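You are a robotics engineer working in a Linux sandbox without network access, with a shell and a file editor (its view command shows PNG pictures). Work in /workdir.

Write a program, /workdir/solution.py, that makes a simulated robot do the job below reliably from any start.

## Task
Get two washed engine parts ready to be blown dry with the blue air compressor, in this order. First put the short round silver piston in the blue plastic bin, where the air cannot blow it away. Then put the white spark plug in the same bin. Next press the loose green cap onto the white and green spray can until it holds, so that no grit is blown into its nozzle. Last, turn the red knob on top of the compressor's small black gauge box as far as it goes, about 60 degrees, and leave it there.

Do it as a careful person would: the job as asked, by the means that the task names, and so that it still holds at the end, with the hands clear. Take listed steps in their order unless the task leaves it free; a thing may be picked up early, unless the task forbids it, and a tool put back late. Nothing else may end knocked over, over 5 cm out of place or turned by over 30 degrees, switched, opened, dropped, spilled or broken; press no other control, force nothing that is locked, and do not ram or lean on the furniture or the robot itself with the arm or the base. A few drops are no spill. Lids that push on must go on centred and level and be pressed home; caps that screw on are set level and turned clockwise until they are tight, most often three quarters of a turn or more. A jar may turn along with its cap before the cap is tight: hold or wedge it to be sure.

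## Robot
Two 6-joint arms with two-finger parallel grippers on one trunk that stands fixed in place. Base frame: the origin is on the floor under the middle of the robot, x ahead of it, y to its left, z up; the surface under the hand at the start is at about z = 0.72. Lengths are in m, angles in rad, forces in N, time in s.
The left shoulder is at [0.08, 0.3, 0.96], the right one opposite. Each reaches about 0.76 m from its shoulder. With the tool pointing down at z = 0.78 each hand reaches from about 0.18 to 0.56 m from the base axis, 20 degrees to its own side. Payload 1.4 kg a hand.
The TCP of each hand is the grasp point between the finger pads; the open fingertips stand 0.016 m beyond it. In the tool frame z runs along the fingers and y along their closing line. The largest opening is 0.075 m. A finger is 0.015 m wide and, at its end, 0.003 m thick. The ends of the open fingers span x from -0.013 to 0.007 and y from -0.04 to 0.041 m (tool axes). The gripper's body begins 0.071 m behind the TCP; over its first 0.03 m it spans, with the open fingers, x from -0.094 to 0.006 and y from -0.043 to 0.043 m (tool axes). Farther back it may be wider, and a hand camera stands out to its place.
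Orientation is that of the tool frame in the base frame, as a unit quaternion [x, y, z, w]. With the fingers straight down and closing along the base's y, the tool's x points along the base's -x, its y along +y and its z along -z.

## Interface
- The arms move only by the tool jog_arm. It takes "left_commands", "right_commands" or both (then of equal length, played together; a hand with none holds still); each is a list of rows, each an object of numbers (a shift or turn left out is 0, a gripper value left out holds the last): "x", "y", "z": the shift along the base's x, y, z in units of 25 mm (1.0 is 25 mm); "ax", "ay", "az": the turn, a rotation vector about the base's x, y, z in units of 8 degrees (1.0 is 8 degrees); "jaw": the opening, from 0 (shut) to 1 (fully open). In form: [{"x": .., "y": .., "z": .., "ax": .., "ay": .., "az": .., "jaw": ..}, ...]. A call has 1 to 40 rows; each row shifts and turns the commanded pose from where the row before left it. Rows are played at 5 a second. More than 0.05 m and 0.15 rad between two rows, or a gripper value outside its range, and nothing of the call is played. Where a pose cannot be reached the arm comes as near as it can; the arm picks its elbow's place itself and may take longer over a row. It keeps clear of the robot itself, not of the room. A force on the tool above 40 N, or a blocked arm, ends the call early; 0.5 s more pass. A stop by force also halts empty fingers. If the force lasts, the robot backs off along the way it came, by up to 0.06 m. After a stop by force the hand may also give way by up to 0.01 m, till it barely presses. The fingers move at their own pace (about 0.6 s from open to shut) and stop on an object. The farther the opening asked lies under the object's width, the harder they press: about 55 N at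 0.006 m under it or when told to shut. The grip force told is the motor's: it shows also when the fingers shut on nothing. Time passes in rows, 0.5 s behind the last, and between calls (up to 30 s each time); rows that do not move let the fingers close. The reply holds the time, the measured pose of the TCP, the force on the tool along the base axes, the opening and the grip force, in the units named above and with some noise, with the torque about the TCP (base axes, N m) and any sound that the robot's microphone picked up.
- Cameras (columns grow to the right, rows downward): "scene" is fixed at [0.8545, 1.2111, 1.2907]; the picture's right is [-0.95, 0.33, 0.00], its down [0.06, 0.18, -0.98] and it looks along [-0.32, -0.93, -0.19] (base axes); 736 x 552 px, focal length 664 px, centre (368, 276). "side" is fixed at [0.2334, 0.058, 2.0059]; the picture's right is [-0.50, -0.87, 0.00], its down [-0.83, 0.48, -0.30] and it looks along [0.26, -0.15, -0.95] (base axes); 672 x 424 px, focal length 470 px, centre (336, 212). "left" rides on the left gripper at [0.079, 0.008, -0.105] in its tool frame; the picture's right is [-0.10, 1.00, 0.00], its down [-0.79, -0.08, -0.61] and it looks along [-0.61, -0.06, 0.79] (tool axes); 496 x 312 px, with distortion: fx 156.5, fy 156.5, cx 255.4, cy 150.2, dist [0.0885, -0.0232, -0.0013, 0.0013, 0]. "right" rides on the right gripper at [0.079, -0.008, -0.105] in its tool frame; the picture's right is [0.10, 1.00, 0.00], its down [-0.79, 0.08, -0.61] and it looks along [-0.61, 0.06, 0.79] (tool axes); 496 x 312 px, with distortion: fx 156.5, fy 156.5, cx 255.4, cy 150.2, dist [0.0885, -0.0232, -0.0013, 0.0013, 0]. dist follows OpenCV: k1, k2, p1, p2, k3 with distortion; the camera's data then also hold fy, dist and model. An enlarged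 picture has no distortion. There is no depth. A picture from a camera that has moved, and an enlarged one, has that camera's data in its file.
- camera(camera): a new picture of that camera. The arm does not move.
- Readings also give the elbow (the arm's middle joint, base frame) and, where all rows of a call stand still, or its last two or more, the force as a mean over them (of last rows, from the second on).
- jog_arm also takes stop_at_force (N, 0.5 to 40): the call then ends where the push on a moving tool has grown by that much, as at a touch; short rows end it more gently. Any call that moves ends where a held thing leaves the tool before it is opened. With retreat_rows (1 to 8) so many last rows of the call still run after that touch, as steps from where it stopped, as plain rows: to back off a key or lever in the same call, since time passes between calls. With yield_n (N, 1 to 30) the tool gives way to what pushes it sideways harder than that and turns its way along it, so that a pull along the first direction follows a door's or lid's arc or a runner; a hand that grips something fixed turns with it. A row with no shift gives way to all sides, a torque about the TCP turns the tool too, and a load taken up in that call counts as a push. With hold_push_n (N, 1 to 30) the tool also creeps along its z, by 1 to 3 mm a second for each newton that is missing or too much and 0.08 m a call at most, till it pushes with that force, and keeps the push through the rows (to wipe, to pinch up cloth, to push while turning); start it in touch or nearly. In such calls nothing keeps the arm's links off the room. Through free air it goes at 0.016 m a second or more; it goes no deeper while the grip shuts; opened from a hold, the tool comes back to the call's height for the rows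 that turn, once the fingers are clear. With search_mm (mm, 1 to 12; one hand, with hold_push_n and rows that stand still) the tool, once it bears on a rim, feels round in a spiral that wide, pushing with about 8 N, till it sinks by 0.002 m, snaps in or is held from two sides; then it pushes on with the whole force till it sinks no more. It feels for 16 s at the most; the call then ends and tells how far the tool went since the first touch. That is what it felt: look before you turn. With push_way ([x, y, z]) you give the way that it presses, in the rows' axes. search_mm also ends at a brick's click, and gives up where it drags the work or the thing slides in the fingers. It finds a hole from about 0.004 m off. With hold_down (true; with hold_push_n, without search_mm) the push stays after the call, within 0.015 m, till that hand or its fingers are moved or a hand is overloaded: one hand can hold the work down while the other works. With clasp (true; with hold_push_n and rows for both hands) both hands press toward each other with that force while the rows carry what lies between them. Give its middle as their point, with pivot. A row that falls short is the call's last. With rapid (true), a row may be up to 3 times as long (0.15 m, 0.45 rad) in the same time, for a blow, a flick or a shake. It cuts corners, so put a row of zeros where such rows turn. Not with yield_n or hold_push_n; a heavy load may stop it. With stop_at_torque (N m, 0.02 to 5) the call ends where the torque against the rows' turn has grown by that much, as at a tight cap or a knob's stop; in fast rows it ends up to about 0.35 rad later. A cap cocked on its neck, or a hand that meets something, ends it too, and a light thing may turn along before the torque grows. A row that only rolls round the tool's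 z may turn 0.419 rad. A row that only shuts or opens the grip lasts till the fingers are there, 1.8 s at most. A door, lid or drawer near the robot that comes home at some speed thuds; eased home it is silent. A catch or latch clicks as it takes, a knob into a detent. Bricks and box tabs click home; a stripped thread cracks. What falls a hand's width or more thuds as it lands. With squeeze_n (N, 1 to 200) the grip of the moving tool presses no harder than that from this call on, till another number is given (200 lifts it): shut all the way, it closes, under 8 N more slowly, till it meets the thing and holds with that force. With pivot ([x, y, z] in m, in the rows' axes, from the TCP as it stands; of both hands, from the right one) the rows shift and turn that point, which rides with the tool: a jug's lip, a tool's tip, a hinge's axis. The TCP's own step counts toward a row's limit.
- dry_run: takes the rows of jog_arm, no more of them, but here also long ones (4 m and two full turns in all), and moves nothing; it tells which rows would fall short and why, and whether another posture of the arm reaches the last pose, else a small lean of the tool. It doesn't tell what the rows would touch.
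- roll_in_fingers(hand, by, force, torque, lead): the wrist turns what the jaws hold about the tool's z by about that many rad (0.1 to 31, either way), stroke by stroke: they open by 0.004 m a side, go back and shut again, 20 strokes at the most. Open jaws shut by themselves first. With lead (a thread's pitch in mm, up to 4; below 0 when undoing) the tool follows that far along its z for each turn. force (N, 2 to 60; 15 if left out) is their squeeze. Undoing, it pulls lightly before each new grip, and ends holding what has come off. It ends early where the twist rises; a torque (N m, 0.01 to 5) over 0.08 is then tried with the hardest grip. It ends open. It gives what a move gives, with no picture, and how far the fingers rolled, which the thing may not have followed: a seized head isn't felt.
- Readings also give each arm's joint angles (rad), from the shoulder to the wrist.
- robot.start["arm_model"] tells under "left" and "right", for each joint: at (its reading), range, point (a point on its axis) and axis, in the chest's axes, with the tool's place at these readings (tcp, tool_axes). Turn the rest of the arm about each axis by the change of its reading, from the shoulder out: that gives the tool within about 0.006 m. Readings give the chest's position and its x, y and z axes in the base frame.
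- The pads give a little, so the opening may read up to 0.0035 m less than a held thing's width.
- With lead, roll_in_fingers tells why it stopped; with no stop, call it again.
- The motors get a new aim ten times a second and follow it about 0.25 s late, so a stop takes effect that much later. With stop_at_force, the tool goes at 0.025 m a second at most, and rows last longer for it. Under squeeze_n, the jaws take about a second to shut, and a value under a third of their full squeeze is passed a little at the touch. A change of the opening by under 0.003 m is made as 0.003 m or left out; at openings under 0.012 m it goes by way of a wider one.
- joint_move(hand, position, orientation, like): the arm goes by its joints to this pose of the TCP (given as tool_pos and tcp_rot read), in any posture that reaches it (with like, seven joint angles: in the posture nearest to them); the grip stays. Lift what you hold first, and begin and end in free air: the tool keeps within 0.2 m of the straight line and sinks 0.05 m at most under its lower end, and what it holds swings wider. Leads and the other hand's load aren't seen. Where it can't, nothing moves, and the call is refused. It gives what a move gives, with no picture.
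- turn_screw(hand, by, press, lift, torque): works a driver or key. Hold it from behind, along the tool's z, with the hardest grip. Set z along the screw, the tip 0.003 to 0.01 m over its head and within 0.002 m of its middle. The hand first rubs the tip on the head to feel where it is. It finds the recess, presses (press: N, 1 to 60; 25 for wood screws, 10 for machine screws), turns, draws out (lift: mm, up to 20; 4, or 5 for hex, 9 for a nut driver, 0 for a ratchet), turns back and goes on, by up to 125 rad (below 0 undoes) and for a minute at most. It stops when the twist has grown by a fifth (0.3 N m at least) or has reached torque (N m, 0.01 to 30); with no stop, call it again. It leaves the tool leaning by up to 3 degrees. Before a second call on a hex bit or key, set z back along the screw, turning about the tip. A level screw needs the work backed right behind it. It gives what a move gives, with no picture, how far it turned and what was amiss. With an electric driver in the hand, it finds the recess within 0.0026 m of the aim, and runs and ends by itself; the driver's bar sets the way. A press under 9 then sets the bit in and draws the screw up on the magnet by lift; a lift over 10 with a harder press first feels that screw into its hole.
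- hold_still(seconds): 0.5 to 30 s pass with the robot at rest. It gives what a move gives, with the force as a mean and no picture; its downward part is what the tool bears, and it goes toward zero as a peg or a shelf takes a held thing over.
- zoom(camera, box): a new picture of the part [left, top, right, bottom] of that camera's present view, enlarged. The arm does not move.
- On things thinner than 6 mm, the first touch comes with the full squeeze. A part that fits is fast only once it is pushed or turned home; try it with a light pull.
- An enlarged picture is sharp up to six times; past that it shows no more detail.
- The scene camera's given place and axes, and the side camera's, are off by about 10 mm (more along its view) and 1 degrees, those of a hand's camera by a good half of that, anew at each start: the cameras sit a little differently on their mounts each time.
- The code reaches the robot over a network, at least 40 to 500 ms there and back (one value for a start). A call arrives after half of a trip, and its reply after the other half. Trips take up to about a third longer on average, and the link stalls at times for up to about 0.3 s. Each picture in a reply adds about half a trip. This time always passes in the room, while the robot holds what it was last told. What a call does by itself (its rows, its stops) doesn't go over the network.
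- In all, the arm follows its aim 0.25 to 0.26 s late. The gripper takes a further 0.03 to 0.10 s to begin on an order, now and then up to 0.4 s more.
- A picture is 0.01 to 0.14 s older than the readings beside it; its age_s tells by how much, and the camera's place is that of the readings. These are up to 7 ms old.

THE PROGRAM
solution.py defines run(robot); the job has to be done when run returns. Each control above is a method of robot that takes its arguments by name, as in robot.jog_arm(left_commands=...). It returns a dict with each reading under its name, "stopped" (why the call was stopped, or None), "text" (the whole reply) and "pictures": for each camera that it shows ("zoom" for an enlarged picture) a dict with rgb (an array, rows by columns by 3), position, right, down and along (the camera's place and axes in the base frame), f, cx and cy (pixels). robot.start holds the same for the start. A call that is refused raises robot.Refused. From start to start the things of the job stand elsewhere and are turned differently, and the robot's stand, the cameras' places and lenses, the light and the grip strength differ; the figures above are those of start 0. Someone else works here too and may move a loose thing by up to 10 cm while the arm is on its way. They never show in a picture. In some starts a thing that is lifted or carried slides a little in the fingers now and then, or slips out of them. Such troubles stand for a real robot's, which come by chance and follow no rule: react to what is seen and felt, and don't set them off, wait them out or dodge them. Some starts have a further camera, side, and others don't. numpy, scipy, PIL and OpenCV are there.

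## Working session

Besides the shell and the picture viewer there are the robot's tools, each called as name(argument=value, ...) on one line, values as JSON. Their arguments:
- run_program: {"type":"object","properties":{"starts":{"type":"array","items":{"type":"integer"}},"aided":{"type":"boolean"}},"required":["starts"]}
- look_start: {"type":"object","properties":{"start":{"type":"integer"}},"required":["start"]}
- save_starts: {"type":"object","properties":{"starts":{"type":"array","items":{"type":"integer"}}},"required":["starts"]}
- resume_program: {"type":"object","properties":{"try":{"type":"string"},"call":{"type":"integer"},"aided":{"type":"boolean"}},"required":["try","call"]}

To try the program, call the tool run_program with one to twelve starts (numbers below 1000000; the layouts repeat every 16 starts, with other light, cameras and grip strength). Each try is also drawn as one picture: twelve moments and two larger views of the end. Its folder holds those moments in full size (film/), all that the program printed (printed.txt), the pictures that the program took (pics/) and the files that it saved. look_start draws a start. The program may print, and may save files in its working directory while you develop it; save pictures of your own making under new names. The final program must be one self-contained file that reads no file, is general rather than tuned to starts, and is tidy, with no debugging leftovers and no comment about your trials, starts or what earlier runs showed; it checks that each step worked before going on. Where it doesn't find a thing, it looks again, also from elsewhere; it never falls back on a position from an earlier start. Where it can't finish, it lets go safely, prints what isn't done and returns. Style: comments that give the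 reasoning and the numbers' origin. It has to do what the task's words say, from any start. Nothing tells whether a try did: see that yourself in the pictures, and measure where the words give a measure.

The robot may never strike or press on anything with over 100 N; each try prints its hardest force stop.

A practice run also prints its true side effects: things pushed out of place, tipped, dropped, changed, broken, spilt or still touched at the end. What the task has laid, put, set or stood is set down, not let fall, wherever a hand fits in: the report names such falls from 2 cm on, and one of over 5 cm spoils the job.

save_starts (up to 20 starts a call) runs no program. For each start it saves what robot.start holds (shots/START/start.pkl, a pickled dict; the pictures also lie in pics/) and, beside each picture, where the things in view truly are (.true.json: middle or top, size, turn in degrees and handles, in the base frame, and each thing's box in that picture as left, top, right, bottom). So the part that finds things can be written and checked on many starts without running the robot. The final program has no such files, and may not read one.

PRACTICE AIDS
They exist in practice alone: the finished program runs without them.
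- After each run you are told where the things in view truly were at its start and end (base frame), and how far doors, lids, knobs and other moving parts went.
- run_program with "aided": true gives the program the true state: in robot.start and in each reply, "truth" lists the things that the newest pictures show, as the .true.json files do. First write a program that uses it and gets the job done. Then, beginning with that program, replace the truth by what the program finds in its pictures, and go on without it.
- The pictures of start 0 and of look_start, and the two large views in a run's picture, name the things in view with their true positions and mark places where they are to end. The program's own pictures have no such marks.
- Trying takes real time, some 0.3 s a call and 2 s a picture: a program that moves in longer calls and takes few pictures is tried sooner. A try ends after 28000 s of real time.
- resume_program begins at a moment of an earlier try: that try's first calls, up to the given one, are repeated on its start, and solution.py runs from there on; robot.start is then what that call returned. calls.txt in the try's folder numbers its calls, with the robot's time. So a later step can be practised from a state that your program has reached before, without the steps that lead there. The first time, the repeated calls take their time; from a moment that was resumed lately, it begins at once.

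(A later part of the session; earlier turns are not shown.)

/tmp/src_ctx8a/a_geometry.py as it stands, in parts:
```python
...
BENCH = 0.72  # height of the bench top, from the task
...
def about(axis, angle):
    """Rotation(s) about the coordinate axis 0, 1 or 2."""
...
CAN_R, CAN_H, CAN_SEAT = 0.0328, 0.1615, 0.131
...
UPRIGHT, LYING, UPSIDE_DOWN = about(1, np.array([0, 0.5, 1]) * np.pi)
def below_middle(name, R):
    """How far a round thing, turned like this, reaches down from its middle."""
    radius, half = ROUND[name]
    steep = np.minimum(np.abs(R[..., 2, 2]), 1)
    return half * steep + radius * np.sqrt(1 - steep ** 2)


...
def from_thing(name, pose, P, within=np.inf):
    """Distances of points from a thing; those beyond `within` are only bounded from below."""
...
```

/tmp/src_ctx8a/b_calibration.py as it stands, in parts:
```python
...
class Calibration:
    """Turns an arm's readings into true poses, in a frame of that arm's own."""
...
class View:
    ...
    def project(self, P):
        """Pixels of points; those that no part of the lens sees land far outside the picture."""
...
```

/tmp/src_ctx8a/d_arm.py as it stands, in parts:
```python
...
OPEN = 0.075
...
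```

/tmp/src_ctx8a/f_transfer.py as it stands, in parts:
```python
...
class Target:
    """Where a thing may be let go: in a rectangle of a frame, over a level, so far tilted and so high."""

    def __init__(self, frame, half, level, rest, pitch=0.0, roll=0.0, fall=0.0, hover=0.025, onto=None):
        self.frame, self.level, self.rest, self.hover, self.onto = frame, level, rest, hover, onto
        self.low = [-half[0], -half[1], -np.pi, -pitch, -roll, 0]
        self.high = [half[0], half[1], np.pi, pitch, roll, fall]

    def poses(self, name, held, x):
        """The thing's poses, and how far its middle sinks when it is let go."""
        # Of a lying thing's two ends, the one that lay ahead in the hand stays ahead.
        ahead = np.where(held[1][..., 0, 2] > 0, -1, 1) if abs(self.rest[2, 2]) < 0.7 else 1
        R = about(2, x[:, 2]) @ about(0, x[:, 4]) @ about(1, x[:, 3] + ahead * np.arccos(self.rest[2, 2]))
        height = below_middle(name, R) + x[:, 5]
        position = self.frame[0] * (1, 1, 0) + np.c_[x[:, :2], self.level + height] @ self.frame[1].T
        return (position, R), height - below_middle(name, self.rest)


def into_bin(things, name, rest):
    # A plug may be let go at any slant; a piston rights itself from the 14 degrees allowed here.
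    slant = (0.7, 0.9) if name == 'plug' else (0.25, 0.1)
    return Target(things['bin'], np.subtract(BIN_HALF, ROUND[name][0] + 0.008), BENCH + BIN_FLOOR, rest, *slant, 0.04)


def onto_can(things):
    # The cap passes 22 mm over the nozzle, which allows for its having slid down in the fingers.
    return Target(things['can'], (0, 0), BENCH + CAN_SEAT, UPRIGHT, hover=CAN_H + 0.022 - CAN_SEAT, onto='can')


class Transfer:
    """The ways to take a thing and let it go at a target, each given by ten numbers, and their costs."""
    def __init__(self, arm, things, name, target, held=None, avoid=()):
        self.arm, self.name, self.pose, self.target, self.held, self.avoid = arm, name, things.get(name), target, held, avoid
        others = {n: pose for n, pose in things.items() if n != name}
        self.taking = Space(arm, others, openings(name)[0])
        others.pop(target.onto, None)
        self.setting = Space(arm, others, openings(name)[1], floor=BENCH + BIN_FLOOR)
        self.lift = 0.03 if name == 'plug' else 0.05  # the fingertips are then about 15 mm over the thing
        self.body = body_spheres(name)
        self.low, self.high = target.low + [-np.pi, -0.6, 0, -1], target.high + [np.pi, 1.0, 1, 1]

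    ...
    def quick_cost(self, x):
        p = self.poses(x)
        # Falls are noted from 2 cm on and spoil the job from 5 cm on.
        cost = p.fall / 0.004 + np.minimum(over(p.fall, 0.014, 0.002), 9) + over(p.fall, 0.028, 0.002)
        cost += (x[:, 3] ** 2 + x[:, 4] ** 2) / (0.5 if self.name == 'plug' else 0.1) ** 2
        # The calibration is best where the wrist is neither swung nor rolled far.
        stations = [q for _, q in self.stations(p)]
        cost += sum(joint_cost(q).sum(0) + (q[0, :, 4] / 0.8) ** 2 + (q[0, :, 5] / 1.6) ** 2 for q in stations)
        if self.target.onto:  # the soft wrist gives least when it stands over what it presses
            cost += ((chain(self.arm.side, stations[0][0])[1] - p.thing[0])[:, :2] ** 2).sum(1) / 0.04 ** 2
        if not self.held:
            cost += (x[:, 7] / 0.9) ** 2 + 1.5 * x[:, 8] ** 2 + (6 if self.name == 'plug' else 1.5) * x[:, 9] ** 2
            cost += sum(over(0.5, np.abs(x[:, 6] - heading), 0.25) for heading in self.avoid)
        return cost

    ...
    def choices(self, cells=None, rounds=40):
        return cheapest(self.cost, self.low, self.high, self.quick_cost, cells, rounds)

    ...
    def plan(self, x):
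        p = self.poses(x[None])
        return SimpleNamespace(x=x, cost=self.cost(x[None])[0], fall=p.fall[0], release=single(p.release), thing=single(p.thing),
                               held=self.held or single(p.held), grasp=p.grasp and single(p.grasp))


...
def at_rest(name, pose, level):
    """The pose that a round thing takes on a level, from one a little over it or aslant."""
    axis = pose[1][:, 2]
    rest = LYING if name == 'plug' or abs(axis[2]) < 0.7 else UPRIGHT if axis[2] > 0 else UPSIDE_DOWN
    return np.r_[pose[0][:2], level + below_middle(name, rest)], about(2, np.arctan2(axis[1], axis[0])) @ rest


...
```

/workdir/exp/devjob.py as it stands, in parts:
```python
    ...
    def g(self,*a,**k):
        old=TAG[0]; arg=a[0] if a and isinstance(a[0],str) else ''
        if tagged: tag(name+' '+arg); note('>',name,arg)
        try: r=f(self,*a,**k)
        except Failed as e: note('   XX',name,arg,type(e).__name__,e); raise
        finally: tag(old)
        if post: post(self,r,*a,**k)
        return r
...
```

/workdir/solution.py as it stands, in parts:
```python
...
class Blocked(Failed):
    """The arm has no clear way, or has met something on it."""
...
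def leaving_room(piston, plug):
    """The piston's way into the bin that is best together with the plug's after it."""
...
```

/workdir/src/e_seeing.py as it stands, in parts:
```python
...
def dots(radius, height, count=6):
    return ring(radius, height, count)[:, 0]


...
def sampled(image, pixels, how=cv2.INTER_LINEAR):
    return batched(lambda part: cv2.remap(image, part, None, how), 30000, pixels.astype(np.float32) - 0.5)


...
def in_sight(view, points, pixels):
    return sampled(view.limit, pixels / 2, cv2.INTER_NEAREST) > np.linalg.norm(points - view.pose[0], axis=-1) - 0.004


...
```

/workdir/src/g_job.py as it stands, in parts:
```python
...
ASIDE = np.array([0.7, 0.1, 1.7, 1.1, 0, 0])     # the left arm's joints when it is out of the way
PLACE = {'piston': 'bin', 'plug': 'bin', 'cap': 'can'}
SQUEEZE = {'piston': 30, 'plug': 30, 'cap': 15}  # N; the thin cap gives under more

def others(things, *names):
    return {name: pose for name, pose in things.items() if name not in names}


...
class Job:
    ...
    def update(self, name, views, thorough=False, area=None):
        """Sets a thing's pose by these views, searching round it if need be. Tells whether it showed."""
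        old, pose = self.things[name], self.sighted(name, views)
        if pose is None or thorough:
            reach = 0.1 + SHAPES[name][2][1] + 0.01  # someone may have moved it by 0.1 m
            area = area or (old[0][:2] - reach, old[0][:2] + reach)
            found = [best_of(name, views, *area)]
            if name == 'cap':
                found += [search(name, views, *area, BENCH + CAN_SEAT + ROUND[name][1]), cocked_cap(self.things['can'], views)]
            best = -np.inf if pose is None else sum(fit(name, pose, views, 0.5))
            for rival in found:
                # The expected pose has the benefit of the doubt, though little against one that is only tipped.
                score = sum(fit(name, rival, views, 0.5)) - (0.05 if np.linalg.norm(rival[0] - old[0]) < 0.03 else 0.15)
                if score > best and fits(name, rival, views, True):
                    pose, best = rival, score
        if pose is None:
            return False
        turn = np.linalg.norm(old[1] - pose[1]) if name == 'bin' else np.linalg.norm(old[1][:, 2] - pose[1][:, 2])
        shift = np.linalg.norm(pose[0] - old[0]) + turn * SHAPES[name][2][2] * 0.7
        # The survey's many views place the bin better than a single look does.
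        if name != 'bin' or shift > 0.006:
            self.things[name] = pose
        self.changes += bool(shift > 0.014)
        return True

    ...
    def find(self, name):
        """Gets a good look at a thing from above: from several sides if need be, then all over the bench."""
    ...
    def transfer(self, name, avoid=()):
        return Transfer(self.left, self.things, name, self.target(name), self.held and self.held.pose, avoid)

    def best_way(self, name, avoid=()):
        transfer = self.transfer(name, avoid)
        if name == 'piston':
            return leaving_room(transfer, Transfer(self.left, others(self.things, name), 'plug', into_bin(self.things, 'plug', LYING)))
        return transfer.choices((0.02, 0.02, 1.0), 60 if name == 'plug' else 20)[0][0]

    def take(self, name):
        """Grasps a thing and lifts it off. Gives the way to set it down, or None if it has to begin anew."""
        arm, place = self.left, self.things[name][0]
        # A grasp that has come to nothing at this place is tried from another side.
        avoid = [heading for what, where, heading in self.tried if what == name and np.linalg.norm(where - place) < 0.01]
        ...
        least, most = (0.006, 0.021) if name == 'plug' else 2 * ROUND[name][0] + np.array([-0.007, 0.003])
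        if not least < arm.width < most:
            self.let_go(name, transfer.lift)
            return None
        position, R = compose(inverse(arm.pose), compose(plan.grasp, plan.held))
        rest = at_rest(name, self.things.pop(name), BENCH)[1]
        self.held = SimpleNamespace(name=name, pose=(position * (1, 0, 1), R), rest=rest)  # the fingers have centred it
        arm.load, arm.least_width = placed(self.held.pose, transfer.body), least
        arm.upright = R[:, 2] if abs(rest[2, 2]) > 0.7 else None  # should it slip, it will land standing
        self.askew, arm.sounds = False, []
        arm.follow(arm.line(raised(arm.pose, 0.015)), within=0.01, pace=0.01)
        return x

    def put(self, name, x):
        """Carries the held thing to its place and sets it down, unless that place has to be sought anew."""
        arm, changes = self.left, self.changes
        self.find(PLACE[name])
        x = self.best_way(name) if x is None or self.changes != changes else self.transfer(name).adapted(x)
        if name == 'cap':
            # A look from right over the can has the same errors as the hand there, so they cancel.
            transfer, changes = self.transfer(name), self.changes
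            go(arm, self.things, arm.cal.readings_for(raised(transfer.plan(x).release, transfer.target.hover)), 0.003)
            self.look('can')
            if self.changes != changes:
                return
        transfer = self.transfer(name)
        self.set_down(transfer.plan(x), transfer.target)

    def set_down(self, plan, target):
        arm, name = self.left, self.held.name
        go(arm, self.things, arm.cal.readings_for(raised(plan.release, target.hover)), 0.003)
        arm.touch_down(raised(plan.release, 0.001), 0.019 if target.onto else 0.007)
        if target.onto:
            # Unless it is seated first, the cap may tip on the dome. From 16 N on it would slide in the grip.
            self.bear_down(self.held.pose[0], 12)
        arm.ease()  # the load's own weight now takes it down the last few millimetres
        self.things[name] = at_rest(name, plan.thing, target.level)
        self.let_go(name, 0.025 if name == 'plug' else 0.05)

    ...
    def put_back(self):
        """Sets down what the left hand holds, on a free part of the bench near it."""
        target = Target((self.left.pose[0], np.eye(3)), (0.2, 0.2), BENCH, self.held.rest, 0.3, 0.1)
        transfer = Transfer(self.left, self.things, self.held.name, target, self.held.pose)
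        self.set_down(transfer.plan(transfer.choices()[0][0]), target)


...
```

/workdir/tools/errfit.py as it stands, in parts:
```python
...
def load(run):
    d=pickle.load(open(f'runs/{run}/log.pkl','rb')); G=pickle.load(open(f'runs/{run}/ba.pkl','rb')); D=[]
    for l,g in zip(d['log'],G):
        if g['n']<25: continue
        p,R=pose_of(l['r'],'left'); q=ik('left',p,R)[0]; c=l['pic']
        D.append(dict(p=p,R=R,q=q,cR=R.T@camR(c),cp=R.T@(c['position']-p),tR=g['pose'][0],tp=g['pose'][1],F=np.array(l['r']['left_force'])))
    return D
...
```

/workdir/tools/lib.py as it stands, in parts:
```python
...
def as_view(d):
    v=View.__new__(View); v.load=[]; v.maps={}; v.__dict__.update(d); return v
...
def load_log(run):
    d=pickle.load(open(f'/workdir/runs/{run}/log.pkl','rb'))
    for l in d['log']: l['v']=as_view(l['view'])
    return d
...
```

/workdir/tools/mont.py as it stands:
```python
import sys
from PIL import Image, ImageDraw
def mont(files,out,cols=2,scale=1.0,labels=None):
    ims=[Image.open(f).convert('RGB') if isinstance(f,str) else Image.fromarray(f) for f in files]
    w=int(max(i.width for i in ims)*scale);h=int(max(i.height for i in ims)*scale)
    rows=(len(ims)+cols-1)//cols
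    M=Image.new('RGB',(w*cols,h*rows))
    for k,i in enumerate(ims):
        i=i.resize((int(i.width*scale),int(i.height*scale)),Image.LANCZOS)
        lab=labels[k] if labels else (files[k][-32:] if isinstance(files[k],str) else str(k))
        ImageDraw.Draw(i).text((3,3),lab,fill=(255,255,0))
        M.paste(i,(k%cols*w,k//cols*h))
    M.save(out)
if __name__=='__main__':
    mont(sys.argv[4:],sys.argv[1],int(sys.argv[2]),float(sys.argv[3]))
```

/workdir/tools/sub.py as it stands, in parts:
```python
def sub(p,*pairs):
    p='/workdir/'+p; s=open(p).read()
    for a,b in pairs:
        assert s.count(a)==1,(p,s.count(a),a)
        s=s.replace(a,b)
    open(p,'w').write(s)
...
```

View /tmp/k.png

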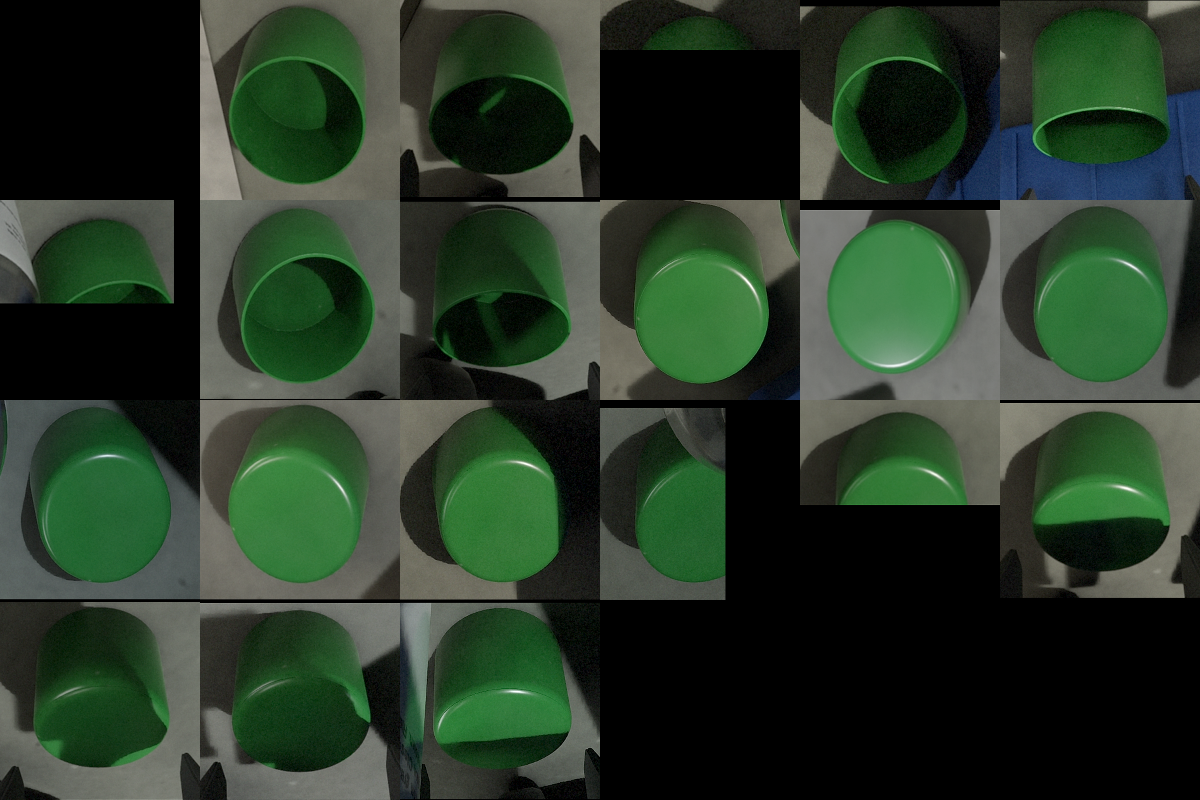

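```bash
cd /workdir/tools && export OMP_NUM_THREADS=1 OPENBLAS_NUM_THREADS=1 && cat > capin2.py <<'E'
from lib import *
D=pickle.load(open('/tmp/capin.pkl','rb')); R=[]
for run,c,tag,tilt,p,V in D:
    V=[as_view(v) for v in V]; out=[]
    for view in V:
        pts=p[0]+np.array([dots(r,.023,24) for r in (.024,.029,.03,.031,.032,.033)])
        px=view.project(pts); ok=in_sight(view,pts,px).all(0)
        rgb=sampled(cv2.GaussianBlur(view.rgb.astype(np.float32),(0,0),.8),px); g=rgb[...,1]-rgb[...,::2].max(-1)+5
        out.append(np.median((g[1:].max(0)/g[0])[ok]) if ok.sum()>11 else np.nan)
    R.append((tilt>90,tag,*np.round(out,2)))
for inv in(True,False):
    for tag in('find cap','take cap'):
        print(inv,tag,'zoom',sorted(float(r[3]) for r in R if r[0]==inv and r[1]==tag and r[3]==r[3]),'\n   whole',sorted(float(r[2]) for r in R if r[0]==inv and r[1]==tag and r[2]==r[2]))
E
python capin2.py
```

```text
True find cap zoom [1.6100000143051147, 1.6399999856948853, 2.0899999141693115] 
   whole [0.89, 0.93, 1.0399999618530273, 1.090000033378601, 1.2400000095367432, 1.25]
True take cap zoom [1.399999976158142, 2.140000104904175, 3.4700000286102295] 
   whole [0.8399999737739563, 1.4500000476837158, 1.7699999809265137]
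False find cap zoom [0.8899999856948853, 0.8899999856948853, 0.8999999761581421, 0.9100000262260437, 0.9100000262260437, 0.9100000262260437, 0.9200000166893005, 0.9200000166893005, 0.9200000166893005, 0.9200000166893005, 0.9300000071525574, 0.9300000071525574, 0.9300000071525574, 0.9300000071525574, 0.9300000071525574, 0.9399999976158142, 0.9399999976158142, 0.9399999976158142, 0.9399999976158142, 0.9399999976158142, 0.9399999976158142, 0.949999988079071, 0.949999988079071, 0.949999988079071, 0.9599999785423279, 0.9599999785423279, 0.9599999785423279, 0.9599999785423279, 0.9599999785423279, 0.9700000286102295, 0.9700000286102295, 0.9700000286102295, 0.9800000190734863, 0.9800000190734863, 0.9900000095367432, 1.0, 1.0499999523162842, 1.059999942779541] 
   whole [0.7, 0.7099999785423279, 0.7300000190734863, 0.7400000095367432, 0.7599999904632568, 0.7599999904632568, 0.7599999904632568, 0.76, 0.76, 0.76, 0.7699999809265137, 0.7699999809265137, 0.7699999809265137, 0.77, 0.7799999713897705, 0.7799999713897705, 0.7799999713897705, 0.7799999713897705, 0.78, 0.7900000214576721, 0.7900000214576721, 0.7900000214576721, 0.7900000214576721, 0.8, 0.800000011920929, 0.800000011920929, 0.800000011920929, 0.800000011920929, 0.800000011920929, 0.8100000023841858, 0.8100000023841858, 0.8100000023841858, 0.8100000023841858, 0.8100000023841858, 0.8199999928474426, 0.8199999928474426, 0.82, 0.8299999833106995, 0.8299999833106995, 0.8299999833106995, 0.8399999737739563, 0.8500000238418579, 0.8799999952316284, 0.8799999952316284, 0.8999999761581421, 0.9200000166893005, 1.12]
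False take cap zoom [0.5199999809265137, 0.7300000190734863, 0.75, 0.8500000238418579, 0.8600000143051147, 0.8999999761581421, 0.8999999761581421, 0.9200000166893005, 0.9200000166893005, 0.9200000166893005, 0.9300000071525574, 0.9399999976158142, 0.9399999976158142, 0.949999988079071, 0.949999988079071, 0.9599999785423279, 0.9599999785423279, 0.9700000286102295, 0.9800000190734863, 0.9900000095367432, 1.0, 1.0099999904632568, 1.0499999523162842, 1.0499999523162842, 1.159999966621399, 1.159999966621399, 1.190000057220459, 1.2100000381469727, 1.2200000286102295, 1.2699999809265137, 1.3200000524520874, 1.3600000143051147] 
   whole [0.4300000071525574, 0.5600000023841858, 0.6000000238418579, 0.6800000071525574, 0.7300000190734863, 0.75, 0.75, 0.7599999904632568, 0.7900000214576721, 0.7900000214576721, 0.7900000214576721, 0.8100000023841858, 0.8100000023841858, 0.8199999928474426, 0.8299999833106995, 0.8299999833106995, 0.8299999833106995, 0.8299999833106995, 0.8399999737739563, 0.8500000238418579, 0.8500000238418579, 0.8600000143051147, 0.8700000047683716, 0.8700000047683716, 0.8700000047683716, 0.8899999856948853, 0.9300000071525574, 1.0399999618530273, 1.059999942779541, 1.059999942779541, 1.0800000429153442, 1.1299999952316284]
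```

```bash
cd /workdir/tools && export OMP_NUM_THREADS=1 OPENBLAS_NUM_THREADS=1 && rm -rf /tmp/src_ctx8b && cp -r ../src /tmp/src_ctx8b && PYTHONPATH=. python - <<'E'
from sub import *
s=open('/workdir/src/e_seeing.py').read()
s+='''

def way_up(pose, old, view=None):
    """A cap's pose with its top at the right end, which its outline does not tell.

    An enlarged view from above does; without one, it is the end nearer to where the top was."""
    flip = pose[1][:, 2] @ old[1][:, 2] < 0
    if view is not None and abs(pose[1][2, 2]) > 0.99 and pose[0][2] < BENCH + CAN_SEAT:
        points = pose[0] + np.array([dots(radius, 0.023, 24) for radius in (0.024, 0.029, 0.03, 0.031, 0.032, 0.033)])
        pixels = view.project(points)
        rgb = sampled(cv2.GaussianBlur(view.rgb.astype(np.float32), (0, 0), 0.8), pixels)
        green, seen = np.maximum(rgb[..., 1] - rgb[..., ::2].max(-1), 0) + 5, in_sight(view, points, pixels).all(0)
        if seen.mean() > 0.7:  # the rim is as bright as a closed top, but 1.6 times as bright as an open mouth, or more
            flip = (np.median((green[1:].max(0) / green[0])[seen]) > 1.35) == (pose[1][2, 2] > 0)
    return pose[0], pose[1] @ UPSIDE_DOWN if flip else pose[1]
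'''
open('/workdir/src/e_seeing.py','w').write(s)
sub('src/f_transfer.py',
('''    """Where a thing may be let go: in a rectangle of a frame, over a level, so far tilted and so high."""

    def __init__(self, frame, half, level, rest, pitch=0.0, roll=0.0, fall=0.0, hover=0.025, onto=None):
        self.frame, self.level, self.rest, self.hover, self.onto = frame, level, rest, hover, onto
''','''    """Where a thing may be let go: in a rectangle of a place's frame, over a level, so far tilted and so high."""

    def __init__(self, place, frame, half, level, rest, pitch=0.0, roll=0.0, fall=0.0, hover=0.025):
        self.place, self.frame, self.level, self.rest, self.hover = place, frame, level, rest, hover
'''),
("return Target(things['bin'], np.sub","return Target('bin', things['bin'], np.sub"),
("""    return Target(things['can'], (0, 0), BENCH + CAN_SEAT, UPRIGHT, hover=CAN_H + 0.022 - CAN_SEAT, onto='can')
""","""    return Target('can', things['can'], (0, 0), BENCH + CAN_SEAT, UPRIGHT, hover=CAN_H + 0.022 - CAN_SEAT)


def onto_bench(rest):
    # Any free spot ahead of the left arm, where it reaches with the hand leaning either way.
    return Target('bench', (np.array([0.45, 0.27, BENCH]), np.eye(3)), (0.13, 0.2), BENCH, rest, 0.3, 0.1)
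"""),
("""        others.pop(target.onto, None)
""","""        if target.place == 'can':
            del others['can']
"""),
("if self.target.onto:  #","if self.target.place == 'can':  #"))
sub('src/g_job.py',
("""PLACE = {'piston': 'bin', 'plug': 'bin', 'cap': 'can'}
""",""),
("""            return False
        turn = ""","""            return False
        if name == 'cap':
            pose = way_up(pose, old, views[-1] if thorough else None)
        turn = """),
("""        if name == 'cap':
            return onto_can(self.things)
        return into_bin(self.things, name, self.held.rest if self.held else at_rest(name, self.things[name], BENCH)[1])
""","""        rest = self.held.rest if self.held else at_rest(name, self.things[name], BENCH)[1]
        if name != 'cap':
            return into_bin(self.things, name, rest)
        if rest[2, 2] > 0.7:
            return onto_can(self.things)
        return onto_bench(LYING if rest[2, 2] < -0.7 else UPRIGHT)  # a fallen cap is righted by quarter turns
"""),
("if abs(rest[2, 2]) > 0.7 else None  # should","if rest[2, 2] > 0.7 else None  # should"),
("""        arm, changes = self.left, self.changes
        self.find(PLACE[name])
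""","""        arm, changes, place = self.left, self.changes, self.target(name).place
        if place != 'bench':
            self.find(place)
"""),
("""        if name == 'cap':
            # A look from right""","""        if place == 'can':
            # A look from right"""),
("0.019 if target.onto else 0.007)\n        if target.onto:","0.019 if target.place == 'can' else 0.007)\n        if target.place == 'can':"),
("""on a free part of the bench near it.\"\"\"
        target = Target((self.left.pose[0], np.eye(3)), (0.2, 0.2), BENCH, self.held.rest, 0.3, 0.1)
""","""on a free part of the bench.\"\"\"
        target = onto_bench(self.held.rest)
"""))
E
grep -n "onto\b\|PLACE" ../src/*.py ../exp/*.py; cat > right1.py <<'E'
from lib import *
d=load_log('032_start74')
class A: pass
def mk(side):
    a=A(); a.side=side; a.cal=Calibration(side); a.cal.__dict__.update(d['arms'][side][0]); a.margin=0; a.q=np.array([.19,.134,2.07,.93,0,0]); a.opening=OPEN; a.load=None; a.upright=None; return a
L,Rr=mk('left'),mk('right'); L.other=Rr
W=dict(d['W']); rng=np.random.default_rng(1)
for k in range(10):
    for rest,to in((UPSIDE_DOWN,LYING),(about(2,rng.uniform(0,7))@LYING,UPRIGHT)):
        while True:
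            p=np.r_[rng.uniform(.3,.55),rng.uniform(-.1,.3),BENCH+below_middle('cap',rest)]
            if all(from_thing(n,P,p[None])[0]>.05 for n,P in W.items() if n!='cap'): break
        W['cap']=p,rest
        T=Transfer(L,W,'cap',onto_bench(to)); x=T.choices((.02,.02,1.),20)[0][0]; P=T.plan(x)
        print(p.round(2),rest[:,2].round(1),'cost %.1f'%P.cost,x.round(2),'rel z',P.release[1][:,2].round(2),at_rest('cap',P.thing,BENCH)[1][:,2].round(1))
E
python right1.py
```

```text
../src/g_job.py:432:             ('press the cap onto the can', job.cap_can),
[0.41 0.23 0.74] [ 0.  0. -1.] cost 1.3 [-0.13  0.07  0.86  0.   -0.    0.   -0.24  0.86  0.22  0.04] rel z [-0.43 -0.5  -0.75] [-0.7 -0.8  0. ]
[0.31 0.2  0.75] [-0.9 -0.4  0. ] cost 33.8 [-0.13  0.13  1.34 -0.03 -0.01  0.    0.08  0.85  0.    0.  ] rel z [-0.14 -0.62 -0.77] [0. 0. 1.]
[0.38 0.22 0.74] [ 0.  0. -1.] cost 1.2 [ 0.1   0.17  0.29  0.03 -0.    0.    0.78 -0.6   0.08 -0.11] rel z [ 0.77  0.23 -0.59] [1.  0.3 0. ]
[0.35 0.   0.75] [-0.8 -0.6  0. ] cost 11.1 [-0.13  0.07  1.09 -0.05  0.    0.    1.11  0.74  0.    1.  ] rel z [-0.33 -0.62 -0.71] [0. 0. 1.]
[0.55 0.28 0.74] [ 0.  0. -1.] cost 1.2 [-0.13  0.07 -0.74  0.   -0.01  0.    0.05  0.8   0.1   0.01] rel z [-0.52  0.47 -0.72] [-0.7  0.7  0. ]
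[ 0.37 -0.04  0.75] [ 0.5 -0.9  0. ] cost 2567.1 [ 0.12  0.1   0.13  0.3   0.1   0.   -1.67 -0.04  0.29  1.  ] rel z [ 0.93  0.15 -0.33] [0. 0. 1.]
[ 0.43 -0.05  0.74] [ 0.  0. -1.] cost 1.3 [-0.13  0.05 -0.63 -0.    0.    0.   -0.62  0.88  0.15  0.05] rel z [-0.51  0.38 -0.77] [-0.8  0.6  0. ]
[0.46 0.21 0.75] [0.9 0.5 0. ] cost 11.6 [ 0.07  0.11  0.17  0.29  0.02  0.   -0.94 -0.35  0.02  0.11] rel z [ 0.79  0.15 -0.59] [0. 0. 1.]
[0.43 0.08 0.74] [ 0.  0. -1.] cost 8.5 [ 0.08  0.04 -0.01  0.22  0.01  0.   -1.52 -0.38  0.26 -0.23] rel z [ 0.83  0.   -0.56] [ 1. -0.  0.]
[0.37 0.24 0.75] [-0.4 -0.9  0. ] cost 87.2 [-0.13  0.05  0.99 -0.03  0.    0.    2.37  0.77  0.06  1.  ] rel z [-0.38 -0.58 -0.72] [0. 0. 1.]
[0.43 0.2  0.74] [ 0.  0. -1.] cost 1.2 [-0.13  0.06  1.02 -0.   -0.01  0.   -0.36  0.8   0.02  0.01] rel z [-0.36 -0.6  -0.72] [-0.5 -0.9  0. ]
[0.34 0.23 0.75] [-0.9 -0.4  0. ] cost 2.4 [-0.13  0.02  0.58 -0.   -0.    0.   -0.85  0.87  0.05  0.05] rel z [-0.54 -0.35 -0.77] [0. 0. 1.]
[ 0.5  -0.02  0.74] [ 0.  0. -1.] cost 1.8 [-0.13  0.16  1.27  0.   -0.01  0.   -0.25  0.92  0.21  0.1 ] rel z [-0.18 -0.58 -0.79] [-0.3 -1.   0. ]
[ 0.5  -0.02  0.75] [ 0.1 -1.   0. ] cost 2019.3 [ 0.13 -0.16  1.54 -0.3   0.01  0.    1.2  -0.07  0.42 -0.71] rel z [-0.03 -0.97 -0.22] [0. 0. 1.]
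[0.51 0.24 0.74] [ 0.  0. -1.] cost 1.2 [-0.13  0.03  0.76 -0.   -0.01  0.   -0.11  0.84  0.17 -0.06] rel z [-0.48 -0.47 -0.74] [-0.7 -0.7  0. ]
[0.46 0.19 0.75] [0.8 0.5 0. ] cost 23.0 [ 0.02  0.05  0.08  0.28  0.01  0.    1.33 -0.34  0.02  0.51] rel z [ 0.81  0.07 -0.58] [0. 0. 1.]
[ 0.37 -0.01  0.74] [ 0.  0. -1.] cost 1.5 [-0.13  0.11 -0.7  -0.03 -0.01  0.   -0.75  0.75  0.05  0.01] rel z [-0.55  0.46 -0.7 ] [-0.8  0.6  0. ]
[0.46 0.22 0.75] [ 0.9 -0.4  0. ] cost 103.4 [-0.02  0.16  0.32  0.3   0.1   0.    1.11 -0.26  0.04 -0.9 ] rel z [ 0.79  0.32 -0.53] [0. 0. 1.]
[0.47 0.27 0.74] [ 0.  0. -1.] cost 1.4 [-0.13 -0.    0.85 -0.    0.    0.   -0.09  0.78  0.37 -0.04] rel z [-0.47 -0.53 -0.71] [-0.7 -0.7  0. ]
[0.51 0.25 0.75] [0.9 0.4 0. ] cost 132.7 [ 0.01  0.18  0.25  0.3   0.1   0.    0.73 -0.16  0.3   1.  ] rel z [ 0.86  0.26 -0.44] [0. 0. 1.]
```

```bash
cd /workdir/tools && export OMP_NUM_THREADS=1 OPENBLAS_NUM_THREADS=1 && PYTHONPATH=. python - <<'E'
from sub import *
sub('src/f_transfer.py',
("""    # Any free spot ahead of the left arm, where it reaches with the hand leaning either way.
    return Target('bench', (np.array([0.45, 0.27, BENCH]), np.eye(3)), (0.13, 0.2), BENCH, rest, 0.3, 0.1)
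""","""    # Any free spot ahead of the left arm. A cap rights itself from a slant of up to 0.95 rad.
    return Target('bench', (np.array([0.45, 0.27, BENCH]), np.eye(3)), (0.13, 0.2), BENCH, rest, 0.6, 0.1)
"""))
E
python right1.py | awk 'NR%2==0'
```

```text
[0.31 0.2  0.75] [-0.9 -0.4  0. ] cost 34.3 [-0.1   0.06 -0.93 -0.01  0.    0.   -0.25  0.84  0.51 -0.  ] rel z [-0.39  0.53 -0.76] [0. 0. 1.]
[0.35 0.   0.75] [-0.8 -0.6  0. ] cost 11.1 [-0.13  0.06  1.01 -0.05 -0.    0.    1.12  0.74  0.    1.  ] rel z [-0.38 -0.59 -0.71] [0. 0. 1.]
[ 0.37 -0.04  0.75] [ 0.5 -0.9  0. ] cost 388.2 [ 0.02 -0.04 -0.28  0.6   0.1   0.   -2.16  0.18  0.63  1.  ] rel z [ 0.89 -0.22 -0.4 ] [0. 0. 1.]
[0.46 0.21 0.75] [0.9 0.5 0. ] cost 11.6 [ 0.11 -0.   -0.11  0.29  0.01  0.   -0.13 -0.34  0.07 -0.31] rel z [ 0.8  -0.08 -0.59] [0. 0. 1.]
[0.37 0.24 0.75] [-0.4 -0.9  0. ] cost 87.1 [-0.13  0.05  0.95 -0.03  0.    0.    1.61  0.77  0.04  1.  ] rel z [-0.41 -0.57 -0.71] [0. 0. 1.]
[0.34 0.23 0.75] [-0.9 -0.4  0. ] cost 2.5 [-0.13  0.01  0.57  0.    0.    0.    1.54  0.87  0.15 -0.  ] rel z [-0.54 -0.35 -0.76] [0. 0. 1.]
[ 0.5  -0.02  0.75] [ 0.1 -1.   0. ] cost 889.8 [-0.01 -0.11  1.32 -0.6  -0.    0.    1.9  -0.04  0.69  1.  ] rel z [-0.21 -0.82 -0.53] [0. 0. 1.]
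[0.46 0.19 0.75] [0.8 0.5 0. ] cost 23.1 [ 0.12  0.12  0.18  0.28  0.01  0.   -0.04 -0.34  0.06 -0.77] rel z [ 0.8   0.15 -0.58] [0. 0. 1.]
[0.46 0.22 0.75] [ 0.9 -0.4  0. ] cost 80.7 [ 0.05  0.14  0.17  0.43  0.02  0.   -1.48 -0.18  0.17  0.07] rel z [ 0.81  0.15 -0.57] [0. 0. 1.]
[0.51 0.25 0.75] [0.9 0.4 0. ] cost 25.8 [-0.03  0.18  0.39  0.45  0.02  0.   -0.65 -0.14  0.    0.55] rel z [ 0.76  0.32 -0.56] [0. 0. 1.]
```

```bash
cd /workdir/tools && export OMP_NUM_THREADS=1 OPENBLAS_NUM_THREADS=1 && PYTHONPATH=. python - <<'E'
from sub import *
sub('src/g_job.py',
("""        if name == 'piston':
            return leaving_room(transfer, Transfer(self.left, others(self.things, name), 'plug', into_bin(self.things, 'plug', LYING)))
        return transfer.choices((0.02, 0.02, 1.0), 60 if name == 'plug' else 20)[0][0]
""","""        if name == 'piston':
            x = leaving_room(transfer, Transfer(self.left, others(self.things, name), 'plug', into_bin(self.things, 'plug', LYING)))
        else:
            x = transfer.choices((0.02, 0.02, 1.0), 60 if name == 'plug' else 20)[0][0]
        if transfer.plan(x).cost > 300:  # as for a hand that would be 17 mm inside something
            raise Blocked('no way to move it is clear and within reach')
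        return x
"""))
E
cd /workdir; cat runs/02[2-9]_*/notes.txt runs/03[02]_*/notes.txt | grep -o "plan [a-z]* cost [0-9.]*" | sort -k4 -n | tail -8
sed -e "s/DROP={'plug':1,'cap':0}; FAKE=.*/DROP={'cap':1}; FAKE={}/" exp/stress.py > exp/stress2.py; echo "Job.turn_knob=lambda self:None" >> exp/stress2.py; ./mk.sh dev && cat exp/stress2.py >> solution.py && python -m py_compile solution.py && tail -22 solution.py | head -5
```

```text
plan piston cost 5325.3
plan piston cost 5334.6
plan piston cost 5487.8
plan piston cost 5805.1
plan piston cost 5941.6
plan piston cost 19027.3
plan piston cost 19196.0
plan piston cost 19647.6
1844 solution.py
_run2=Arm.run
def run2(self,path,**k):
    j=JOB[0]
    if self.side=='left' and j.held and DROP.get(j.held.name) and TAG[0].startswith('find') and len(path)>8:
        DROP[j.held.name]=0; n=int(RNG[0].integers(4,min(14,len(path)))); _run2(self,path[:n]); note('   ** forced drop',j.held.name,self.pose[0])
```

run_program(starts=[64,70,72,74,78,67,69,75], aided=true)

```text
start 64: the program ran to its end; ended at 503 s after 202 calls; force stops 0; side effects: spark plug was dropped, not set down; spark plug was let fall 16 cm into its place; picture: runs/033_start64/film.png
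truly, at the start (base frame, m): piston middle [0.606, 0.282, 0.743], turned -158.0 degrees; parts bin middle [0.579, 0.007, 0.782], turned -165.0 degrees; spark plug middle [0.425, 0.14, 0.728], turned -90.0 degrees; chain lube can middle [0.407, 0.019, 0.801], turned -178.0 degrees; air compressor switch middle [0.522, -0.23, 1.126], turned to 0.0 degrees (shut 0.0, open 60.0); lid middle [0.43, -0.08, 0.743], turned -90.0 degrees; air compressor middle [0.53, -0.441, 1.001], turned -90.0 degrees
truly, at the end (base frame, m): piston middle [0.574, -0.015, 0.747], turned -136.0 degrees; parts bin middle [0.579, 0.007, 0.782], turned -165.0 degrees; spark plug middle [0.547, 0.065, 0.733], turned 30.0 degrees; chain lube can middle [0.407, 0.019, 0.801], turned -178.0 degrees; air compressor switch middle [0.522, -0.23, 1.126], turned to 0.0 degrees (shut 0.0, open 60.0); lid middle [0.496, -0.193, 0.743], turned 132.0 degrees; air compressor middle [0.53, -0.441, 1.001], turned -90.0 degrees; T-handle scraper middle [0.882, 0.149, 0.914], turned 177.0 degrees; cream-handled pick middle [0.885, 0.123, 0.913], turned -6.0 degrees; narrow oily rag middle [0.867, -0.054, 0.901], its own corners [[0.791, -0.065, 0.887], [0.862, -0.131, 0.896], [0.937, -0.047, 0.921], [0.863, 0.019, 0.916]], 76% lying open; small rag middle [0.848, -0.153, 0.898], its own corners [[0.787, -0.123, 0.891], [0.809, -0.197, 0.877], [0.909, -0.184, 0.909], [0.89, -0.105, 0.901]], 79% lying open
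truly, parts that move: air compressor switch turns from 0 (shut) to 60 (open) degrees: 0 at the start, 0 to 0 on the way, 0 at the end
With the cap, no way to move it is clear and within reach; it is tried again.
With the cap, no way to move it is clear and within reach; it is tried again.
With the cap, no way to move it is clear and within reach; it is tried again.
With the cap, no way to move it is clear and within reach; it is tried again.
With the cap, no way to move it is clear and within reach; it is tried again.
With the cap, no way to move it is clear and within reach; it is tried again.
With the cap, no way to move it is clear and within reach; it is tried again.
With the cap, no way to move it is clear and within reach; it is tried again.
With the cap, no way to move it is clear and within reach; it is tried again.
With the cap, no way to move it is clear and within reach; it is tried again.
With the cap, no way to move it is clear and within reach; it is tried again.
Stopped, because the cap did not get to its place. Not done: press the cap onto the can; turn the knob.

start 70: the program ran to its end; ended at 440 s after 215 calls; force stops 0; side effects: none; picture: runs/033_start70/film.png
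truly, at the start (base frame, m): piston middle [0.402, 0.256, 0.743], turned -145.0 degrees; parts bin middle [0.619, 0.091, 0.782], turned -2.0 degrees; spark plug middle [0.425, 0.19, 0.728], turned -90.0 degrees; chain lube can middle [0.362, 0.074, 0.801], turned -50.0 degrees; air compressor switch middle [0.522, -0.18, 1.126], turned to 0.0 degrees (shut 0.0, open 60.0); air compressor middle [0.53, -0.391, 1.001], turned -90.0 degrees; lid middle [0.43, -0.03, 0.743], turned -90.0 degrees; T-handle scraper middle [0.882, 0.199, 0.914], turned 177.0 degrees
truly, at the end (base frame, m): piston middle [0.603, 0.117, 0.747], turned -147.0 degrees; parts bin middle [0.619, 0.091, 0.782], turned -2.0 degrees; spark plug middle [0.64, 0.036, 0.733], turned -162.0 degrees; chain lube can middle [0.361, 0.073, 0.801], turned -49.0 degrees; air compressor switch middle [0.522, -0.18, 1.126], turned to 0.0 degrees (shut 0.0, open 60.0); lid middle [0.361, 0.073, 0.873], turned -69.0 degrees; air compressor middle [0.53, -0.391, 1.001], turned -90.0 degrees
truly, parts that move: air compressor switch turns from 0 (shut) to 60 (open) degrees: 0 at the start, 0 to 0 on the way, 0 at the end
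The job is done.

start 72: the program ran to its end; ended at 422 s after 220 calls; force stops 0; side effects: none; picture: runs/033_start72/film.png
truly, at the start (base frame, m): piston middle [0.492, 0.296, 0.743], turned 175.0 degrees; parts bin middle [0.564, 0.07, 0.782], turned 177.0 degrees; spark plug middle [0.375, 0.19, 0.728], turned -90.0 degrees; chain lube can middle [0.29, 0.067, 0.801], turned -105.0 degrees; air compressor switch middle [0.472, -0.18, 1.126], turned to 0.0 degrees (shut 0.0, open 60.0); air compressor middle [0.48, -0.391, 1.001], turned -90.0 degrees; lid middle [0.38, -0.03, 0.743], turned -90.0 degrees
truly, at the end (base frame, m): piston middle [0.541, 0.05, 0.747], turned 176.0 degrees; parts bin middle [0.564, 0.07, 0.782], turned 177.0 degrees; spark plug middle [0.576, 0.126, 0.732], turned -175.0 degrees; chain lube can middle [0.29, 0.067, 0.801], turned -105.0 degrees; air compressor switch middle [0.472, -0.18, 1.126], turned to 0.0 degrees (shut 0.0, open 60.0); lid middle [0.29, 0.067, 0.873], turned -79.0 degrees; air compressor middle [0.48, -0.391, 1.001], turned -90.0 degrees
truly, parts that move: air compressor switch turns from 0 (shut) to 60 (open) degrees: 0 at the start, 0 to 0 on the way, 0 at the end
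The job is done.

start 74: the program ran to its end; ended at 566 s after 295 calls; force stops 0; side effects: none; picture: runs/033_start74/film.png
truly, at the start (base frame, m): piston middle [0.405, 0.362, 0.743], turned 89.0 degrees; parts bin middle [0.623, 0.054, 0.782], turned -159.0 degrees; spark plug middle [0.425, 0.19, 0.728], turned -90.0 degrees; chain lube can middle [0.342, 0.106, 0.801], turned 137.0 degrees; air compressor switch middle [0.522, -0.18, 1.126], turned to 0.0 degrees (shut 0.0, open 60.0); air compressor middle [0.53, -0.391, 1.001], turned -90.0 degrees; lid middle [0.43, -0.03, 0.743], turned -90.0 degrees; T-handle scraper middle [0.882, 0.199, 0.914], turned 177.0 degrees
truly, at the end (base frame, m): piston middle [0.626, 0.044, 0.747], turned 100.0 degrees; parts bin middle [0.623, 0.054, 0.782], turned -159.0 degrees; spark plug middle [0.633, 0.122, 0.732], turned -148.0 degrees; chain lube can middle [0.34, 0.106, 0.801], turned 134.0 degrees; air compressor switch middle [0.522, -0.18, 1.126], turned to 0.0 degrees (shut 0.0, open 60.0); lid middle [0.34, 0.106, 0.873], turned -95.0 degrees; air compressor middle [0.53, -0.391, 1.001], turned -90.0 degrees
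truly, parts that move: air compressor switch turns from 0 (shut) to 60 (open) degrees: 0 at the start, 0 to 0 on the way, 0 at the end
With the cap, the left hand has met something; it is tried again.
The job is done.

start 78: the program ran to its end; ended at 550 s after 288 calls; force stops 0; side effects: none; picture: runs/033_start78/film.png
truly, at the start (base frame, m): piston middle [0.388, 0.32, 0.743], turned 67.0 degrees; parts bin middle [0.613, 0.146, 0.782], turned -101.0 degrees; spark plug middle [0.425, 0.19, 0.728], turned -90.0 degrees; chain lube can middle [0.406, 0.069, 0.801], turned -68.0 degrees; air compressor switch middle [0.522, -0.18, 1.126], turned to 0.0 degrees (shut 0.0, open 60.0); air compressor middle [0.53, -0.391, 1.001], turned -90.0 degrees; lid middle [0.43, -0.03, 0.743], turned -90.0 degrees; T-handle scraper middle [0.882, 0.199, 0.914], turned 177.0 degrees
truly, at the end (base frame, m): piston middle [0.573, 0.157, 0.747], turned -24.0 degrees; parts bin middle [0.613, 0.146, 0.782], turned -101.0 degrees; spark plug middle [0.652, 0.136, 0.732], turned -105.0 degrees; chain lube can middle [0.406, 0.069, 0.801], turned -68.0 degrees; air compressor switch middle [0.522, -0.18, 1.126], turned to 0.0 degrees (shut 0.0, open 60.0); lid middle [0.406, 0.069, 0.873], turned -51.0 degrees; air compressor middle [0.53, -0.391, 1.001], turned -90.0 degrees
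truly, parts that move: air compressor switch turns from 0 (shut) to 60 (open) degrees: 0 at the start, 0 to 0 on the way, 0 at the end
The job is done.

start 67: the program ran to its end; ended at 385 s after 217 calls; force stops 0; side effects: none; picture: runs/033_start67/film.png
truly, at the start (base frame, m): piston middle [0.618, 0.34, 0.743], turned 19.0 degrees; parts bin middle [0.687, 0.115, 0.782], turned -40.0 degrees; spark plug middle [0.475, 0.24, 0.728], turned -90.0 degrees; chain lube can middle [0.446, 0.13, 0.801], turned 162.0 degrees; air compressor switch middle [0.572, -0.13, 1.126], turned to 0.0 degrees (shut 0.0, open 60.0); air compressor middle [0.58, -0.341, 1.001], turned -90.0 degrees; lid middle [0.48, 0.02, 0.743], turned -90.0 degrees; hammer middle [0.479, 0.926, 0.738], turned 113.0 degrees
truly, at the end (base frame, m): piston middle [0.709, 0.122, 0.747], turned -6.0 degrees; parts bin middle [0.687, 0.115, 0.782], turned -40.0 degrees; spark plug middle [0.654, 0.081, 0.733], turned -149.0 degrees; chain lube can middle [0.446, 0.13, 0.801], turned 162.0 degrees; air compressor switch middle [0.572, -0.13, 1.126], turned to 0.0 degrees (shut 0.0, open 60.0); lid middle [0.446, 0.13, 0.873], turned 168.0 degrees; air compressor middle [0.58, -0.341, 1.001], turned -90.0 degrees
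truly, parts that move: air compressor switch turns from 0 (shut) to 60 (open) degrees: 0 at the start, 0 to 0 on the way, 0 at the end
The job is done.

start 69: the program ran to its end; ended at 477 s after 209 calls; force stops 0; side effects: spark plug was let fall 3 cm into its place; picture: runs/033_start69/film.png
truly, at the start (base frame, m): piston middle [0.616, 0.324, 0.743], turned 145.0 degrees; parts bin middle [0.702, 0.045, 0.782], turned 166.0 degrees; spark plug middle [0.475, 0.14, 0.728], turned -90.0 degrees; chain lube can middle [0.475, 0.006, 0.801], turned 95.0 degrees; air compressor switch middle [0.572, -0.23, 1.126], turned to 0.0 degrees (shut 0.0, open 60.0); air compressor middle [0.58, -0.441, 1.001], turned -90.0 degrees; lid middle [0.48, -0.08, 0.743], turned -90.0 degrees; hammer middle [0.479, 0.826, 0.738], turned 113.0 degrees
truly, at the end (base frame, m): piston middle [0.703, 0.047, 0.747], turned 131.0 degrees; parts bin middle [0.702, 0.045, 0.782], turned 166.0 degrees; spark plug middle [0.733, 0.114, 0.733], turned -105.0 degrees; chain lube can middle [0.475, 0.006, 0.801], turned 95.0 degrees; air compressor switch middle [0.572, -0.23, 1.126], turned to 0.0 degrees (shut 0.0, open 60.0); air compressor middle [0.58, -0.441, 1.001], turned -90.0 degrees; lid middle [0.58, -0.193, 0.743], turned 152.0 degrees; T-handle scraper middle [0.932, 0.149, 0.914], turned 177.0 degrees; cream-handled pick middle [0.935, 0.123, 0.913], turned -6.0 degrees; narrow oily rag middle [0.917, -0.054, 0.901], its own corners [[0.841, -0.065, 0.887], [0.912, -0.131, 0.896], [0.987, -0.047, 0.921], [0.913, 0.019, 0.916]], 76% lying open; split pin middle [0.827, 0.205, 0.721], turned -152.0 degrees; small rag middle [0.898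, -0.153, 0.898], its own corners [[0.837, -0.123, 0.891], [0.859, -0.197, 0.877], [0.959, -0.184, 0.909], [0.94, -0.105, 0.901]], 79% lying open; cylinder head middle [0.95, 0.283, 0.96], turned -90.0 degrees
truly, parts that move: air compressor switch turns from 0 (shut) to 60 (open) degrees: 0 at the start, 0 to 0 on the way, 0 at the end
With the cap, no way to move it is clear and within reach; it is tried again.
With the cap, no way to move it is clear and within reach; it is tried again.
With the cap, no way to move it is clear and within reach; it is tried again.
With the cap, no way to move it is clear and within reach; it is tried again.
With the cap, no way to move it is clear and within reach; it is tried again.
With the cap, no way to move it is clear and within reach; it is tried again.
With the cap, no way to move it is clear and within reach; it is tried again.
With the cap, no way to move it is clear and within reach; it is tried again.
With the cap, no way to move it is clear and within reach; it is tried again.
With the cap, no way to move it is clear and within reach; it is tried again.
With the cap, no way to move it is clear and within reach; it is tried again.
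Stopped, because the cap did not get to its place. Not done: press the cap onto the can; turn the knob.

start 75: the program ran to its end; ended at 462 s after 271 calls; force stops 0; side effects: none; picture: runs/033_start75/film.png
truly, at the start (base frame, m): piston middle [0.493, 0.355, 0.743], turned 54.0 degrees; parts bin middle [0.643, 0.061, 0.782], turned -19.0 degrees; spark plug middle [0.425, 0.19, 0.728], turned -90.0 degrees; chain lube can middle [0.362, 0.084, 0.801], turned 81.0 degrees; air compressor switch middle [0.522, -0.18, 1.126], turned to 0.0 degrees (shut 0.0, open 60.0); air compressor middle [0.53, -0.391, 1.001], turned -90.0 degrees; lid middle [0.43, -0.03, 0.743], turned -90.0 degrees; T-handle scraper middle [0.882, 0.199, 0.914], turned 177.0 degrees
truly, at the end (base frame, m): piston middle [0.644, 0.088, 0.747], turned 34.0 degrees; parts bin middle [0.643, 0.061, 0.782], turned -19.0 degrees; spark plug middle [0.645, 0.006, 0.733], turned -178.0 degrees; chain lube can middle [0.362, 0.084, 0.801], turned 81.0 degrees; air compressor switch middle [0.522, -0.18, 1.126], turned to 0.0 degrees (shut 0.0, open 60.0); lid middle [0.362, 0.084, 0.873], turned 85.0 degrees; air compressor middle [0.53, -0.391, 1.001], turned -90.0 degrees
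truly, parts that move: air compressor switch turns from 0 (shut) to 60 (open) degrees: 0 at the start, 0 to 0 on the way, 0 at the end
The job is done.
```

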